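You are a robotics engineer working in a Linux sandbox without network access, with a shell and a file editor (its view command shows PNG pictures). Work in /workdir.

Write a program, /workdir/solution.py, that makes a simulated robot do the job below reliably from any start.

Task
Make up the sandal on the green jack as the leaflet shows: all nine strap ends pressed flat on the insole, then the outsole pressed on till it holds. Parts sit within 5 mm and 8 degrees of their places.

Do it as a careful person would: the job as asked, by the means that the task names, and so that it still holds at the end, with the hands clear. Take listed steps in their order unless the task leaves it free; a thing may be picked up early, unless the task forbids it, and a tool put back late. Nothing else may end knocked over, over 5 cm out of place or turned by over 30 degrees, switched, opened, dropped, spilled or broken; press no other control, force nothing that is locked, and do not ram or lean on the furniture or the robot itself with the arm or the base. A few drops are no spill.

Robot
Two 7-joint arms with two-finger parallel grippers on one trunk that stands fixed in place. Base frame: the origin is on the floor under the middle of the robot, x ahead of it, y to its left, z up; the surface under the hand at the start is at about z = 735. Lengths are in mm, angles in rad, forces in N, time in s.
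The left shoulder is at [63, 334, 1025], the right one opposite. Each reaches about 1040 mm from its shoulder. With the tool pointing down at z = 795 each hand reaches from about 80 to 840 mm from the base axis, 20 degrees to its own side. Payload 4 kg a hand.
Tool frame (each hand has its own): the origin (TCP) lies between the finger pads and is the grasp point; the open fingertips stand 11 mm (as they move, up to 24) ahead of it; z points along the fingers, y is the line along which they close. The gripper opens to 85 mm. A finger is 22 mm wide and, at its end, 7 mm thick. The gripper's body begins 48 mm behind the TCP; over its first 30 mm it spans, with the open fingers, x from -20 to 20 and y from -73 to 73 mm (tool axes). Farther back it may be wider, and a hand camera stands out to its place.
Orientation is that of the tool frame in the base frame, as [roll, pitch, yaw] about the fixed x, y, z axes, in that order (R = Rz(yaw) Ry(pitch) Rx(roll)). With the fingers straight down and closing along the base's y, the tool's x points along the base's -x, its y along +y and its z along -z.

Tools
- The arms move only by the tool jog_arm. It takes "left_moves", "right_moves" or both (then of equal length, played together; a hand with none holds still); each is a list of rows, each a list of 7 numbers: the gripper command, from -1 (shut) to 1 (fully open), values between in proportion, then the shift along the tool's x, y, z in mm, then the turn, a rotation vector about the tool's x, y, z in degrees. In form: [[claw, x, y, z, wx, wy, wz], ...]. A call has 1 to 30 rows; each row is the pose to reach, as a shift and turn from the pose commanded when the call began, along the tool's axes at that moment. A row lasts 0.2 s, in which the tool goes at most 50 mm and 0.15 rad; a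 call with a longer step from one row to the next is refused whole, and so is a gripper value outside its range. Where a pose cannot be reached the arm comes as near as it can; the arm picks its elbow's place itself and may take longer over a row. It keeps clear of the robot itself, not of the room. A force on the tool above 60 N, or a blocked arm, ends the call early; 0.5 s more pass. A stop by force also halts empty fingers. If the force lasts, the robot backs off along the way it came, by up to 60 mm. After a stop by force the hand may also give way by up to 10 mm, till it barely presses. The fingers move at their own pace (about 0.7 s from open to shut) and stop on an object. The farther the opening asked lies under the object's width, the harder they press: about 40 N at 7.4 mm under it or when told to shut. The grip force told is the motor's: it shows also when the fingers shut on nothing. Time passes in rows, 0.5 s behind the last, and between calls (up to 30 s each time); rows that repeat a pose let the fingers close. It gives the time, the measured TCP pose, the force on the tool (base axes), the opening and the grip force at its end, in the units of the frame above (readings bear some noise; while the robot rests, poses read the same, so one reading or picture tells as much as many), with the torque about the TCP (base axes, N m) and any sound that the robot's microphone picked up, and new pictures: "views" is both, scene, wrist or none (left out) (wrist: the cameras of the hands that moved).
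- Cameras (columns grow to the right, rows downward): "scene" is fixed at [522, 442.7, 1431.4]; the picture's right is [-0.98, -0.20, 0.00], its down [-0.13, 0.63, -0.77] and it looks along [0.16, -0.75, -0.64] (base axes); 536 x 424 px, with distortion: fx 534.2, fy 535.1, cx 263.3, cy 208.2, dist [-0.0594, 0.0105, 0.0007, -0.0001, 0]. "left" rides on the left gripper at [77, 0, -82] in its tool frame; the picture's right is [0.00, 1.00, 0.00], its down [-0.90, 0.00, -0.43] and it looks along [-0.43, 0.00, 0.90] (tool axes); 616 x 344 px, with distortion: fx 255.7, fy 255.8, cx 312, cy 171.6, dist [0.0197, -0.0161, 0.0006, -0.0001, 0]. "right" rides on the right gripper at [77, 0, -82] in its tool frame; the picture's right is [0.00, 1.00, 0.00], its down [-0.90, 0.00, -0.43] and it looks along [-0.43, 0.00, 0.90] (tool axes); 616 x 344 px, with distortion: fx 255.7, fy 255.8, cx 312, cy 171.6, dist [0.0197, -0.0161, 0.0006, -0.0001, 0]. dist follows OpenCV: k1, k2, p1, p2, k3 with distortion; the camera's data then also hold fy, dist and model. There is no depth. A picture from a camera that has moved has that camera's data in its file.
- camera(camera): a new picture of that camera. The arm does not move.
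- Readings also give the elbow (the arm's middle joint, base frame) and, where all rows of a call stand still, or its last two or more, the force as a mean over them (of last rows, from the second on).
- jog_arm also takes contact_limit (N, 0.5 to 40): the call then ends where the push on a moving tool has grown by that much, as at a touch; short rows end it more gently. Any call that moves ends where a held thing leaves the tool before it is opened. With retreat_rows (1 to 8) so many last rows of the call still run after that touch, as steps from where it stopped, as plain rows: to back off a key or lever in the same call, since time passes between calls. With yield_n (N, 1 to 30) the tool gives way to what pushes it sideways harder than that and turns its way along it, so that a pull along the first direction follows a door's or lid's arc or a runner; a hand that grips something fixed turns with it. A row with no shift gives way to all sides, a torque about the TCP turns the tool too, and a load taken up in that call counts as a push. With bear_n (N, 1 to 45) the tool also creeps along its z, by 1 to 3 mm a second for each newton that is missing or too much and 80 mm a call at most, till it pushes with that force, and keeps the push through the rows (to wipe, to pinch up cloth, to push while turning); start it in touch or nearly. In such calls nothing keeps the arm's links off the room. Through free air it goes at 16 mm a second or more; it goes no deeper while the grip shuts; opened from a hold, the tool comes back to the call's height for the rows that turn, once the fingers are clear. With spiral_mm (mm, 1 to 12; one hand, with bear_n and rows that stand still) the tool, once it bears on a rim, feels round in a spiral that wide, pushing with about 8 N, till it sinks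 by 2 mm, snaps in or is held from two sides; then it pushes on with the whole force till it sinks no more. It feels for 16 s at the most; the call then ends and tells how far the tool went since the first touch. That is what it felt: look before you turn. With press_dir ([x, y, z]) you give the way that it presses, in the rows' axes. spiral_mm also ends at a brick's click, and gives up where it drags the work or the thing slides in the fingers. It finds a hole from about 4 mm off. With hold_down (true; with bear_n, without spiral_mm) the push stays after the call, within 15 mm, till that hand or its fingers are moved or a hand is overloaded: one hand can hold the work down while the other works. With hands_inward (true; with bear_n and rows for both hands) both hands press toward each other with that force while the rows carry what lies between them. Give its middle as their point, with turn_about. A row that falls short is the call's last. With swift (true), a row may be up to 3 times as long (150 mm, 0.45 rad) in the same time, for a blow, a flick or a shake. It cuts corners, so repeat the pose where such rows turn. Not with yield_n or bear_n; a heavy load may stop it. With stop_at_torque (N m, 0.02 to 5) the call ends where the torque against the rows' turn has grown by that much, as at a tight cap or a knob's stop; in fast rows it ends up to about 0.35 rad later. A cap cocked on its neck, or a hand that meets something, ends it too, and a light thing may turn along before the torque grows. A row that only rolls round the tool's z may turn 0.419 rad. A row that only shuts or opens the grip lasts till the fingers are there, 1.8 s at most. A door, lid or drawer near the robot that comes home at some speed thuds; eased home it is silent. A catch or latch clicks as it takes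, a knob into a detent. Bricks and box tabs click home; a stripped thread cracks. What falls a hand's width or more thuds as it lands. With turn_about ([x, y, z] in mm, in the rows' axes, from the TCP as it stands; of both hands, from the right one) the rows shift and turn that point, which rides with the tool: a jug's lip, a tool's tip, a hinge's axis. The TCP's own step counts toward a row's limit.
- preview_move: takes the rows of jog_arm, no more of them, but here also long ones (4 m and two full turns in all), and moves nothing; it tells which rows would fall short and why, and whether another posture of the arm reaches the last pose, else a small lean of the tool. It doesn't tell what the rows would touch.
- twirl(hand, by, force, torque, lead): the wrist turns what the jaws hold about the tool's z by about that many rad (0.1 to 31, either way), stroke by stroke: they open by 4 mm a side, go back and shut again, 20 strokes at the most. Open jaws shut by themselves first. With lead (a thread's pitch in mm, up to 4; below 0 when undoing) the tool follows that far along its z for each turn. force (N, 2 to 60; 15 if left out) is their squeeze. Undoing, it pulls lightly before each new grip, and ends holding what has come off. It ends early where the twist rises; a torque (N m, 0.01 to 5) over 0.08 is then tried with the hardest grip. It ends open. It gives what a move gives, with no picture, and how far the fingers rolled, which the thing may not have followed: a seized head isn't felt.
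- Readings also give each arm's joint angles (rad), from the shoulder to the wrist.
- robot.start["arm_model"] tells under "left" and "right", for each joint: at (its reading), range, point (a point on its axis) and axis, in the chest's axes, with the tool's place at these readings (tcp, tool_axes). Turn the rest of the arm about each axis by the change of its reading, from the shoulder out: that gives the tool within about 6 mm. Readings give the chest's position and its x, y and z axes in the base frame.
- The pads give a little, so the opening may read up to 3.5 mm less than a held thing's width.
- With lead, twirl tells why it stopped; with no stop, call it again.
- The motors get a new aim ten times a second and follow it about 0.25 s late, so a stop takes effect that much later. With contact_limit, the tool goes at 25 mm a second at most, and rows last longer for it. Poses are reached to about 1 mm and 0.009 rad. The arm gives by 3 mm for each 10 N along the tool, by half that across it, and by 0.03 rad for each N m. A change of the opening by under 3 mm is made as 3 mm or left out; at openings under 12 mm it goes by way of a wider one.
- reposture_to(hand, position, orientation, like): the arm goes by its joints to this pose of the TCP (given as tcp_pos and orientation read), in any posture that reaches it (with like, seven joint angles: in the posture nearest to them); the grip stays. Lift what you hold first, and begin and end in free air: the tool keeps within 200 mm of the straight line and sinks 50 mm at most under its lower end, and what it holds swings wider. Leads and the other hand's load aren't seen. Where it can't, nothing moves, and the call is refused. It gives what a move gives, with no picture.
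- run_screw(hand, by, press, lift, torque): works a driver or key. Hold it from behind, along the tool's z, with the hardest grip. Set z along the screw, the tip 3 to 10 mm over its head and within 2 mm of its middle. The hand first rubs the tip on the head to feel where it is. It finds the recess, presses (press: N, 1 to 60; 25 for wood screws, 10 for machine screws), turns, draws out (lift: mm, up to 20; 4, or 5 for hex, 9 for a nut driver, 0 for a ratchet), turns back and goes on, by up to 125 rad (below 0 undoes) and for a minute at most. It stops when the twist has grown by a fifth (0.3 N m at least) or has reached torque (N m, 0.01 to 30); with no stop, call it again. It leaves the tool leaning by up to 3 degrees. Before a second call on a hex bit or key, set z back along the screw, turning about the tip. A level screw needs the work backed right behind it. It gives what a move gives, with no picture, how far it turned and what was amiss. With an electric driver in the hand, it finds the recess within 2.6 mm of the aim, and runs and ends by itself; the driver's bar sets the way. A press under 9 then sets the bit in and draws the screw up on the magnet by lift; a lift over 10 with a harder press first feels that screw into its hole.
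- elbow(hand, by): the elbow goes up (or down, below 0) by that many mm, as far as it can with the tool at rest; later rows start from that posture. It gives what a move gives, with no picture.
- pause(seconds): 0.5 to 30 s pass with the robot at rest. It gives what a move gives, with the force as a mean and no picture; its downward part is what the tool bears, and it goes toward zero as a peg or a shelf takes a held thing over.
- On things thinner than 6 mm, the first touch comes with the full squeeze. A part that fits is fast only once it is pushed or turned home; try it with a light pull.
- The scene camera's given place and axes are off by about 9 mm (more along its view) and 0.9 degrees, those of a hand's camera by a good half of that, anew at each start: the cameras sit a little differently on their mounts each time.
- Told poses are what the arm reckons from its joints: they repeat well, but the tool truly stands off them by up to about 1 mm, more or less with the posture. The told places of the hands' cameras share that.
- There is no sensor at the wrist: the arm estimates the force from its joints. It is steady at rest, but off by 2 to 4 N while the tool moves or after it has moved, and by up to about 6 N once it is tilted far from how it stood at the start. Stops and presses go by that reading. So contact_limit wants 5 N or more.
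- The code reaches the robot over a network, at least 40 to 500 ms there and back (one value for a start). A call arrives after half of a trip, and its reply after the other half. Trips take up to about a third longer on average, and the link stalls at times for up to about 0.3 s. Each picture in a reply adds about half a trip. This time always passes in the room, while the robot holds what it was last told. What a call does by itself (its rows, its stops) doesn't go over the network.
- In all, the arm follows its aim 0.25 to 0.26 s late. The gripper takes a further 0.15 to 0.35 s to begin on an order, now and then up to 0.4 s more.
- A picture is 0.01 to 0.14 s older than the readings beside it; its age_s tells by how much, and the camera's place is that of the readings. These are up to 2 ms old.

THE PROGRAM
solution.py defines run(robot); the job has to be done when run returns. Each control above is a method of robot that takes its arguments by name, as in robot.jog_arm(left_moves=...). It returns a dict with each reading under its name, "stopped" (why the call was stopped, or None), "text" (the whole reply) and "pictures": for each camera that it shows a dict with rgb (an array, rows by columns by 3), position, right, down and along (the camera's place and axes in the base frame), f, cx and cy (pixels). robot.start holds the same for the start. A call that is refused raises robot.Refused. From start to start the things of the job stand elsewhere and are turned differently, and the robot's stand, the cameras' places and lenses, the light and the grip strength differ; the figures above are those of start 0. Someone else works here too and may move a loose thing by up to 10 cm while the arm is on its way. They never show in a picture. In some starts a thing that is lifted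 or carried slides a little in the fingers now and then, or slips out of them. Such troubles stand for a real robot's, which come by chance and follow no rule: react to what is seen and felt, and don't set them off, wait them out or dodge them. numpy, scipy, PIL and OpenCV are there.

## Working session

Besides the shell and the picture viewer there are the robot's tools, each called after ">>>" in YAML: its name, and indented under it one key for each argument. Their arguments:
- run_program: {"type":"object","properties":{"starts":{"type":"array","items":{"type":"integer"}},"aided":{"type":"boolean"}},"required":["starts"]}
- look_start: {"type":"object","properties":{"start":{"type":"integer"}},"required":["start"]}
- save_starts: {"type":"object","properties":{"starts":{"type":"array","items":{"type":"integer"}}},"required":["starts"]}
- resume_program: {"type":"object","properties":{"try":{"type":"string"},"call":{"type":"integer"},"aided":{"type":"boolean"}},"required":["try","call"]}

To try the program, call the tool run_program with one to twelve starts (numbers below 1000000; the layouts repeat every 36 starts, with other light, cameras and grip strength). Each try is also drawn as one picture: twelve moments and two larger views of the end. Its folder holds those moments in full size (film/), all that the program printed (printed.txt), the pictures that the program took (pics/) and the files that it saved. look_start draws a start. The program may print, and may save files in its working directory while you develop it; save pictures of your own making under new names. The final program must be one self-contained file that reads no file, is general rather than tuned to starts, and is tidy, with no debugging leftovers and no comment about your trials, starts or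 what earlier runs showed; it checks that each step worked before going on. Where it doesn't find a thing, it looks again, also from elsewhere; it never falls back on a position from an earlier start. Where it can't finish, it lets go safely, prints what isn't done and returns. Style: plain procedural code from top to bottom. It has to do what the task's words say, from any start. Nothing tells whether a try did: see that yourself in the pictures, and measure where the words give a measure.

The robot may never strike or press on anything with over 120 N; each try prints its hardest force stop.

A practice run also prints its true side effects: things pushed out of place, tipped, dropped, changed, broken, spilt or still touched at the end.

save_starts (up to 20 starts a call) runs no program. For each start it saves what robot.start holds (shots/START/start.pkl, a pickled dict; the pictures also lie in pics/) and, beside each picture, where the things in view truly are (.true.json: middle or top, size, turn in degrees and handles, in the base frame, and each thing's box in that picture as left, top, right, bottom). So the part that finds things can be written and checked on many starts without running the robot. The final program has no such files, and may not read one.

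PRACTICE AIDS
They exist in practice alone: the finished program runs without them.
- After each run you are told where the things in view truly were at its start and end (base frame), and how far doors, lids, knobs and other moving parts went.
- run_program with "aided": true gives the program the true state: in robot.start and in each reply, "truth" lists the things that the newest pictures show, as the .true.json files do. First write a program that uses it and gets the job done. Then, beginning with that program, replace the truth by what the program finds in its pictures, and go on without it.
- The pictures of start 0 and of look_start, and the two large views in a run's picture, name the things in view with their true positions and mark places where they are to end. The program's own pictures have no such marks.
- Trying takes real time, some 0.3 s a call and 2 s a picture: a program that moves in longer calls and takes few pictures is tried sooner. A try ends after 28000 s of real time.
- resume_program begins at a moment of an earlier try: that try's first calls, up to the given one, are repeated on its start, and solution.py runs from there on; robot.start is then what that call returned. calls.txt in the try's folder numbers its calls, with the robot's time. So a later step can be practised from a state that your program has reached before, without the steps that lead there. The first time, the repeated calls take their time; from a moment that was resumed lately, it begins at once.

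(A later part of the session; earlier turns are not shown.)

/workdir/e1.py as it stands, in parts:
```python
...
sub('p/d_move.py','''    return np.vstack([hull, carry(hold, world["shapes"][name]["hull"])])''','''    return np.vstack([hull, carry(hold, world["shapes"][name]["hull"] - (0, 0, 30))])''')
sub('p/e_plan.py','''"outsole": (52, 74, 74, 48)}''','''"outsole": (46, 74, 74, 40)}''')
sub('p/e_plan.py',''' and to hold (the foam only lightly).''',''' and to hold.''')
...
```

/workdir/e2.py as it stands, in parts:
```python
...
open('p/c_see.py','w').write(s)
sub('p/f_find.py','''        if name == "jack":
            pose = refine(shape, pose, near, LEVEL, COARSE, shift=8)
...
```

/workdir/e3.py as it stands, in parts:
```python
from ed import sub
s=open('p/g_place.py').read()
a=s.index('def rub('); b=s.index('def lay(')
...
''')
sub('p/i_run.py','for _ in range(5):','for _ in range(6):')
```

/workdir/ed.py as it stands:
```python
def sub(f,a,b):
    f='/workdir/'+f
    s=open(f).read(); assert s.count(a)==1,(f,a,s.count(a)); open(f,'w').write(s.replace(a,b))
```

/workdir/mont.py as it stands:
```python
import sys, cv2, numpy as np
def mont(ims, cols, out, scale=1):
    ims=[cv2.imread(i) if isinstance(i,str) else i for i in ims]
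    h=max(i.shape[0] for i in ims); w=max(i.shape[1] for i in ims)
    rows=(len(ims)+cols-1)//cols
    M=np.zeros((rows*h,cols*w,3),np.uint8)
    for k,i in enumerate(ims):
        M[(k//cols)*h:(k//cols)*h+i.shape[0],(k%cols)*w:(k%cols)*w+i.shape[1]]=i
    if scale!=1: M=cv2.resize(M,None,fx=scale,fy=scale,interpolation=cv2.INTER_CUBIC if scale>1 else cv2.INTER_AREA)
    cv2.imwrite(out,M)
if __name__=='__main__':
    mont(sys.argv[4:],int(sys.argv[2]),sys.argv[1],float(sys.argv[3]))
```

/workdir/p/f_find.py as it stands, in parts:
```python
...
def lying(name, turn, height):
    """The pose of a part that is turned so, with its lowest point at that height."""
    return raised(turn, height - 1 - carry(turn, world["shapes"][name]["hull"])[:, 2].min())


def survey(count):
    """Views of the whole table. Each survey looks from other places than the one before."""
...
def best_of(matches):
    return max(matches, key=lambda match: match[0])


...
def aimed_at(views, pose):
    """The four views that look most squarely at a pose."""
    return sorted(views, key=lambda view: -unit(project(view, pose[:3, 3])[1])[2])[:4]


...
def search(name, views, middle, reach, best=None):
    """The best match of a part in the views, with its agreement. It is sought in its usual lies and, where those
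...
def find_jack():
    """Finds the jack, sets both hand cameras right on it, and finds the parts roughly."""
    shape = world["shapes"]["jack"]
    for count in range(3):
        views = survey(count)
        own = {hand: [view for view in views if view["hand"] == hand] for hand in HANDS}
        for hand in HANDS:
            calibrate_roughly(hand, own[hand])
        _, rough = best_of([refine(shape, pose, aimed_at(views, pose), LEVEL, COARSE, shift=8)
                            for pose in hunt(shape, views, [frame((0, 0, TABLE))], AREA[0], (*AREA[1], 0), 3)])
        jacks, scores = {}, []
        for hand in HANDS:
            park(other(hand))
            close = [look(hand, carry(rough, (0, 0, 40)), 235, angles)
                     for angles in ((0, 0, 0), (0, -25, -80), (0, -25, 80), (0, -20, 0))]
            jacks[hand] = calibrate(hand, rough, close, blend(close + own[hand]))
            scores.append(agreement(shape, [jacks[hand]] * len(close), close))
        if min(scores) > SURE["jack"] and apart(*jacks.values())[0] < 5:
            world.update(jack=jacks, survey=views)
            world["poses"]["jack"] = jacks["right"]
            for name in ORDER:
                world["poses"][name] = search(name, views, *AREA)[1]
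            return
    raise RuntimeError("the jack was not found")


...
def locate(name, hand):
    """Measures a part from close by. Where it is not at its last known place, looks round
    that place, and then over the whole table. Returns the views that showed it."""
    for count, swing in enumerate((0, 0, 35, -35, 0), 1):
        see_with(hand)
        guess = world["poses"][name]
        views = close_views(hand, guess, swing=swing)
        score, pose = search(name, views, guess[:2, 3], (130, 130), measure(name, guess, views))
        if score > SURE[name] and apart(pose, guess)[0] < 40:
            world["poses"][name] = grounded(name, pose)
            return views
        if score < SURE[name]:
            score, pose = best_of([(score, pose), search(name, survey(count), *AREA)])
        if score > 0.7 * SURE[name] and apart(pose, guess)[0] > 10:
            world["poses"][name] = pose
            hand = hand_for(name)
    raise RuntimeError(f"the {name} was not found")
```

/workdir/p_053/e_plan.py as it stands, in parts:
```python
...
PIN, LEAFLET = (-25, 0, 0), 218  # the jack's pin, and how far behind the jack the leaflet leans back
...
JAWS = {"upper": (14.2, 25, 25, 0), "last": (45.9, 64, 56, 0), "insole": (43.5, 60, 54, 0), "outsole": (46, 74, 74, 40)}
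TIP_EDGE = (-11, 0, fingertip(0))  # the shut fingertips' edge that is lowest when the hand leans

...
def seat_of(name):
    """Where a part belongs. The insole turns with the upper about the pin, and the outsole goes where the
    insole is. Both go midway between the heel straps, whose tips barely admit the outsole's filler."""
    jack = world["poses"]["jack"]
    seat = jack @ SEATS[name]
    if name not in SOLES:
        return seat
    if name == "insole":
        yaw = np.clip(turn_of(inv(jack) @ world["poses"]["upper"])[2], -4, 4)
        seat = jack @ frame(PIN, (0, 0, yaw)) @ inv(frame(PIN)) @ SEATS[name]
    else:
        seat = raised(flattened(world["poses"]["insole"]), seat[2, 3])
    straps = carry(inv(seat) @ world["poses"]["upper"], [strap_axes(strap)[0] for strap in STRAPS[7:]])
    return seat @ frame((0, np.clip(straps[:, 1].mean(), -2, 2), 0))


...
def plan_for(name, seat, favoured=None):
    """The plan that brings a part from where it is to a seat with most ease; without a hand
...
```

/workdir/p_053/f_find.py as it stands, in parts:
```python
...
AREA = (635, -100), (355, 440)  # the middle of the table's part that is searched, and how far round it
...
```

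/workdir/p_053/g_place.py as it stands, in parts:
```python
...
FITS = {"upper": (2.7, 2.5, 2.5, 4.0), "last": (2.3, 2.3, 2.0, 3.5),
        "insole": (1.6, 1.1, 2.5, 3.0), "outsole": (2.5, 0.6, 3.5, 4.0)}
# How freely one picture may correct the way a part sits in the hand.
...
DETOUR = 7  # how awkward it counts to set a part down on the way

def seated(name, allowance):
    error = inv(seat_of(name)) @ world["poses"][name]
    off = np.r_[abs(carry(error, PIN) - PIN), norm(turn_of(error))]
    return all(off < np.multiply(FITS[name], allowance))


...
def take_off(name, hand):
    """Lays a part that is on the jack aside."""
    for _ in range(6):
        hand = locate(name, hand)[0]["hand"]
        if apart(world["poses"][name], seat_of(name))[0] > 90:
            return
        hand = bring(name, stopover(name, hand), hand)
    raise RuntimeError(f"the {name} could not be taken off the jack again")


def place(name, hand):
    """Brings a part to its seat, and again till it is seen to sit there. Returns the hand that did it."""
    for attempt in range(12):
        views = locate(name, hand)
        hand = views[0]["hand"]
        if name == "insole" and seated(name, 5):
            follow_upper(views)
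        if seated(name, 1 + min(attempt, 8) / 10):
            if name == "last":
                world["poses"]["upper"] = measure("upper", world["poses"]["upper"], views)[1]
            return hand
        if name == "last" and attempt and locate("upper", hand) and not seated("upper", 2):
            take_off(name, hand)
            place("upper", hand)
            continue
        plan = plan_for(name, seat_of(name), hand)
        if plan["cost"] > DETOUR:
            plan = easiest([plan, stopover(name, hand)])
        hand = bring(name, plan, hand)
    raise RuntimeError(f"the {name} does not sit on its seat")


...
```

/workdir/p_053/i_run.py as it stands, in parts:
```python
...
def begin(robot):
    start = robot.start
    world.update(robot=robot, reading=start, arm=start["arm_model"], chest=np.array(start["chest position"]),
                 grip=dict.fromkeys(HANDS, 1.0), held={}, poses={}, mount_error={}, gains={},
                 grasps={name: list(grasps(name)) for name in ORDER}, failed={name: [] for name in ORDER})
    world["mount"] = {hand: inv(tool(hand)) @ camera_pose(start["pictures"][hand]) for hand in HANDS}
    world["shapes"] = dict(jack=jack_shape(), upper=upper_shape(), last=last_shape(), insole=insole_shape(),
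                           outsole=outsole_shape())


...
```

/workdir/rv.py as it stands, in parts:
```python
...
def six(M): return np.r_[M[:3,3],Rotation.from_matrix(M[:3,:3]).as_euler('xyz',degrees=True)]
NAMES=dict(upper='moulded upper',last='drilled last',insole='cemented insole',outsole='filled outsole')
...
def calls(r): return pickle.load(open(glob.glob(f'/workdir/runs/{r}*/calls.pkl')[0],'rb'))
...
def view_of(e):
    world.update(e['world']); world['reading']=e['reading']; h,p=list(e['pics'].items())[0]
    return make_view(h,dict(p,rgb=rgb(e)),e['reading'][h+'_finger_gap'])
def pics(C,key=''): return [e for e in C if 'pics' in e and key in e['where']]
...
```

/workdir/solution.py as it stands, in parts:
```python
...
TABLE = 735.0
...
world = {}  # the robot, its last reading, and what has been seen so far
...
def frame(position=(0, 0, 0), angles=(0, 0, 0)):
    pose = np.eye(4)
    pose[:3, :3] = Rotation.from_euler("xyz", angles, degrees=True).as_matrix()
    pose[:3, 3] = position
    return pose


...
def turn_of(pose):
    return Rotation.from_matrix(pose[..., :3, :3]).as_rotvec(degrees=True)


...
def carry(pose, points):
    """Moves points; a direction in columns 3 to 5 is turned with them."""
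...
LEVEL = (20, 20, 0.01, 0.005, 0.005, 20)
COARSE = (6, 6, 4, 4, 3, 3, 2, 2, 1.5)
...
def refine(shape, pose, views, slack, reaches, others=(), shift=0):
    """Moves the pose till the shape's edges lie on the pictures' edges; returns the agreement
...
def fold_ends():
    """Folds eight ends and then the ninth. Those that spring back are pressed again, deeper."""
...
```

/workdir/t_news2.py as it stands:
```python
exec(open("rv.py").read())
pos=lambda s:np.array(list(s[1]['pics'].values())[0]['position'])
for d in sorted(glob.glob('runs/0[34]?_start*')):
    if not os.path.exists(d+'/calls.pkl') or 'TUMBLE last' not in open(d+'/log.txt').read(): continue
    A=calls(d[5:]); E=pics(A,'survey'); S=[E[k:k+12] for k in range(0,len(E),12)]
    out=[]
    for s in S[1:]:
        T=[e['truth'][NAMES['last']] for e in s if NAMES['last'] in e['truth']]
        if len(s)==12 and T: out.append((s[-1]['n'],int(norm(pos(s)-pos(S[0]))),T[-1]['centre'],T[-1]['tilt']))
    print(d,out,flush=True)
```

```bash
cd /workdir && ls runs | tr '\n' ' ' | cut -c1-1500; echo; ls runs/*/calls.pkl | cut -d/ -f2 | cut -c1-3 | uniq -c; df -h . | tail -1
```

```text
002_start1 004_start0 005_start0 006_start29 007_start29 008_start29 009_start29 010_start29 011_start29 012_start29 013_start29 014_start29 015_start29 016_start29 017_start29 018_start29 019_start0 019_start5 020_start1 020_start10 020_start16 020_start20 020_start23 020_start31 020_start32 020_start34 020_start4 020_start9 021_start9 022_start9 023_start9 024_start0 024_start5 024_start9 025_start0 025_start20 025_start31 025_start34 025_start4 025_start9 026_start0 026_start1 026_start2 026_start3 026_start31 026_start32 026_start4 026_start6 027_start11 027_start12 027_start3 027_start32 027_start33 027_start4 027_start7 027_start8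 028_start8 029_start8 030_start10 030_start12 030_start13 030_start14 030_start32 030_start4 031_start14 031_start15 031_start16 031_start17 031_start18 031_start19 031_start32 031_start34 032_start34 033_start21 033_start22 033_start23 033_start24 033_start25 033_start26 033_start27 033_start28 034_start24 034_start25 034_start26 034_start29 034_start30 034_start35 035_start24 036_start24 037_start35 038_start101 038_start104 038_start106 038_start108 038_start109 038_start110 038_start111 038_start112 039_start1013 039_start1014 039_start1015 039_start1016 039_start1017 039_start1018 039_start1019 039_start1020 039_start1021 039_start1022 040_start1014 040_start1016 040_start1019 040_start1021 041_start1014 041_start1016 041_start1019 041_start1021 042_start2031 042_start2032 042_start2033 042_start2034 042_start2035 042_start2036 042_start2

      1 022
      1 023
      2 024
      6 025
      8 026
      8 027
      1 028
      1 029
      6 030
      8 031
      1 032
      8 033
      6 034
      1 035
      1 036
      1 037
      8 038
     10 039
      4 040
      4 041
     12 042
      1 043
      1 044
     12 045
      6 047
      4 048
      6 049
      2 050
     12 051
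      8 052
      6 053
/dev/vda        252G   12G   70G  15% /
```

```bash
cd /workdir && export OMP_NUM_THREADS=1 OPENBLAS_NUM_THREADS=1 && sed -i "s/glob.glob('runs\/0\[34\]?_start\*')/glob.glob('runs\/039_start*')+glob.glob('runs\/04[01]_start*')/; s/ or 'TUMBLE last' not in open(d+'\/log.txt').read()//" t_news2.py && python t_news2.py
```

```text
runs/039_start1013 []
runs/039_start1014 []
runs/039_start1015 []
runs/039_start1016 []
runs/039_start1017 []
runs/039_start1018 []
runs/039_start1019 []
runs/039_start1020 []
runs/039_start1021 [(126, 32, [568.0, -325.0, 759.0], 61), (158, 29, [568.0, -325.0, 759.0], 61), (190, 1, [568.0, -325.0, 759.0], 61)]
runs/039_start1022 []
runs/040_start1014 [(136, 29, [659.0, -413.0, 767.0], 180), (312, 30, [623.0, -20.0, 763.0], 92), (344, 31, [623.0, -20.0, 763.0], 92), (376, 0, [623.0, -20.0, 763.0], 92), (409, 28, [623.0, -20.0, 763.0], 92), (441, 30, [623.0, -20.0, 763.0], 92)]
runs/040_start1016 []
runs/040_start1019 [(199, 30, [690.0, -293.0, 765.0], 36), (231, 30, [690.0, -293.0, 765.0], 36), (263, 1, [690.0, -293.0, 765.0], 36), (295, 31, [690.0, -293.0, 765.0], 36), (328, 30, [690.0, -293.0, 765.0], 36)]
runs/040_start1021 [(136, 30, [550.0, -311.0, 761.0], 60), (168, 30, [550.0, -311.0, 761.0], 60), (210, 28, [550.0, -311.0, 761.0], 60), (242, 31, [550.0, -311.0, 761.0], 60), (407, 28, [564.0, -58.0, 764.0], 96), (439, 31, [564.0, -58.0, 764.0], 96), (472, 1, [564.0, -58.0, 764.0], 96), (506, 29, [564.0, -58.0, 764.0], 96), (538, 30, [564.0, -58.0, 764.0], 96)]
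runs/041_start1014 []
runs/041_start1016 []
runs/041_start1019 []
runs/041_start1021 []
```

```bash
cd /workdir && export OMP_NUM_THREADS=1 OPENBLAS_NUM_THREADS=1 && cat > t_news3.py <<'E'
exec(open("rv.py").read())
_h=hunt
def hunt(shape,views,lies,middle,reach,cell):
    R=_h(shape,views,lies,middle,reach,cell)
    d=[norm(P[:3,3]-t['centre']) for P in R]; print('   ',len(R),'near',[k for k in range(len(R)) if d[k]<20][:8])
    return R
for r,n in [(('039_start1021',190),('040_start1014',376)),(('040_start1019',263),('040_start1021',472))][int(sys.argv[1])]:
    A=calls(r); E=pics(A,'survey'); O=[view_of(e) for e in E[:12]]; N=[e for e in E if e['n']<=n][-12:]; V=[view_of(e) for e in N]
    t=[e['truth'][NAMES['last']] for e in N if NAMES['last'] in e['truth']][-1]
    print(r,t['centre'],t['tilt'])
    for W in (V,list(map(news,V,O))):
        t0=time.time(); s,p=search('last',W,*AREA); print('  %.2f'%s,six(p),int(time.time()-t0),flush=True)
E
(python t_news3.py 0 > o0.txt &) ; python t_news3.py 1; sleep 20; cat o0.txt
```

```text
040_start1019 [690.0, -293.0, 765.0] 36
    70 near [0, 49, 61, 64]
  0.69 [ 688.3 -293.4  764.9  -34.9    7.8  100.1] 8
    70 near [0, 1, 2, 3, 7, 27, 29, 45]
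  0.69 [ 688.3 -293.4  764.9  -34.8    7.8  100.2] 8
040_start1021 [564.0, -58.0, 764.0] 96
    70 near [0]
  0.71 [563.5 -59.1 764.1  96.7  -5.9 152.6] 7
    70 near [0, 61]
  0.70 [563.6 -59.1 764.   96.7  -5.8 152.6] 8
039_start1021 [568.0, -325.0, 759.0] 61
    70 near [0]
  0.74 [ 568.1 -324.6  758.    60.9   10.5  -13.3] 9
    70 near [0, 13, 21, 27, 41, 63]
  0.74 [ 568.1 -324.6  758.    60.9   10.5  -13.3] 8
040_start1014 [623.0, -20.0, 763.0] 92
    70 near [51]
  0.60 [622.  -21.4 761.6  96.8  -7.6 147.9] 7
    70 near [0, 34, 44, 65]
  0.60 [622.  -21.5 761.7  96.9  -7.6 147.9] 8
```

```bash
cd /workdir && export OMP_NUM_THREADS=1 OPENBLAS_NUM_THREADS=1 && python - <<'E'
from ed import sub
sub('p/f_find.py','''        _, rough = best_of([refine(shape, pose, aimed_at(views, pose), LEVEL, COARSE, shift=8)
                            for pose in hunt(shape, views, [frame((0, 0, TABLE))], AREA[0], (*AREA[1], 0), 3)])
''','''        guesses = hunt(shape, views, [lying("jack", frame(), TABLE)], AREA[0], (*AREA[1], 0), 3)
        _, rough = best_of([refine(shape, pose, aimed_at(views, pose), LEVEL, COARSE, shift=8) for pose in guesses])
''')
sub('p/f_find.py','''    """Measures a part from close by. Where it is not at its last known place, looks round
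    that place, and then over the whole table. Returns the views that showed it."""
    for count, swing in enumerate((0, 0, 35, -35, 0), 1):
''','''    """Measures a part from close by. Where it is not at its last known place, looks round that place,
    and then over the whole table, first at what has changed there. Returns the views that showed it."""
    surveys = 0
    for swing in (0, 0, 35, -35, 0, 0):
''')
sub('p/f_find.py','''            score, pose = best_of([(score, pose), search(name, survey(count), *AREA)])
''','''            views = survey(surveys) if surveys % 3 else list(map(news, survey(0), world["survey"]))
            score, pose = best_of([(score, pose), search(name, views, *AREA)])
            surveys += 1
''')
sub('p/e_plan.py','''    return seat @ frame((0, np.clip(straps[:, 1].mean(), -2, 2), 0))''','''    return seat @ frame((0, np.clip(straps[:, 1].mean() + world["sideways"], -2, 2), 0))''')
sub('p/g_place.py','"outsole": (2.5, 0.6, 3.5, 4.0)}','"outsole": (1.6, 0.6, 3.5, 4.0)}')
sub('p/g_place.py','''def seated(name, allowance):
    error = inv(seat_of(name)) @ world["poses"][name]
    off = np.r_[abs(carry(error, PIN) - PIN), norm(turn_of(error))]
    return all(off < np.multiply(FITS[name], allowance))
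''','''def off_seat(name):
    error = inv(seat_of(name)) @ world["poses"][name]
    return np.r_[carry(error, PIN) - PIN, norm(turn_of(error))]


def seated(name, allowance):
    return all(abs(off_seat(name)) < np.multiply(FITS[name], allowance))
''')
sub('p/g_place.py','''    """Brings a part to its seat, and again till it is seen to sit there. Returns the hand that did it."""
    for attempt''','''    """Brings a part to its seat, and again till it is seen to sit there. The outsole creeps as it is let go,
    so the aim allows for that. Returns the hand that did it."""
    aim = np.array([0.6 * (name == "outsole"), 0])
    for attempt''')
sub('p/g_place.py','''        plan = plan_for(name, seat_of(name), hand)
        if plan["cost"] > DETOUR:''','''        if name == "outsole" and seated(name, 5):
            aim = np.clip(aim - 0.5 * off_seat(name)[:2], -1.5, 1.5)
        plan = plan_for(name, seat_of(name) @ frame((*aim, 0)), hand)
        if plan["cost"] > DETOUR:''')
sub('p/i_run.py','''        for _ in range(6):
            hand = fold_ends()''','''        for shift in SIDEWAYS:
            world["sideways"] = shift
            hand = fold_ends()''')
sub('p/i_run.py','''held={}, poses={}, mount_error={}, gains={},''','''held={}, poses={}, mount_error={}, gains={}, sideways=SIDEWAYS[0],''')
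sub('p/e_plan.py','''TIP_EDGE =''','''SIDEWAYS = (0.6, 0.6, 1.4, -0.2, 1.4, -0.2)  # the filler is off the outsole's middle; the soles' shift for each try
TIP_EDGE =''')
E
./mk.sh; python lint.py; awk 'length>120' solution.py; python - <<'E'
exec(open("rv.py").read())
print(lying("jack",frame(),TABLE)[2,3])
E
./mk.sh hook.py
```

```text
1595 solution.py
unused top ['run']
dups set()
run unused set() undefined {'trouble'} shadows set()
734.3
1684 solution.py
```

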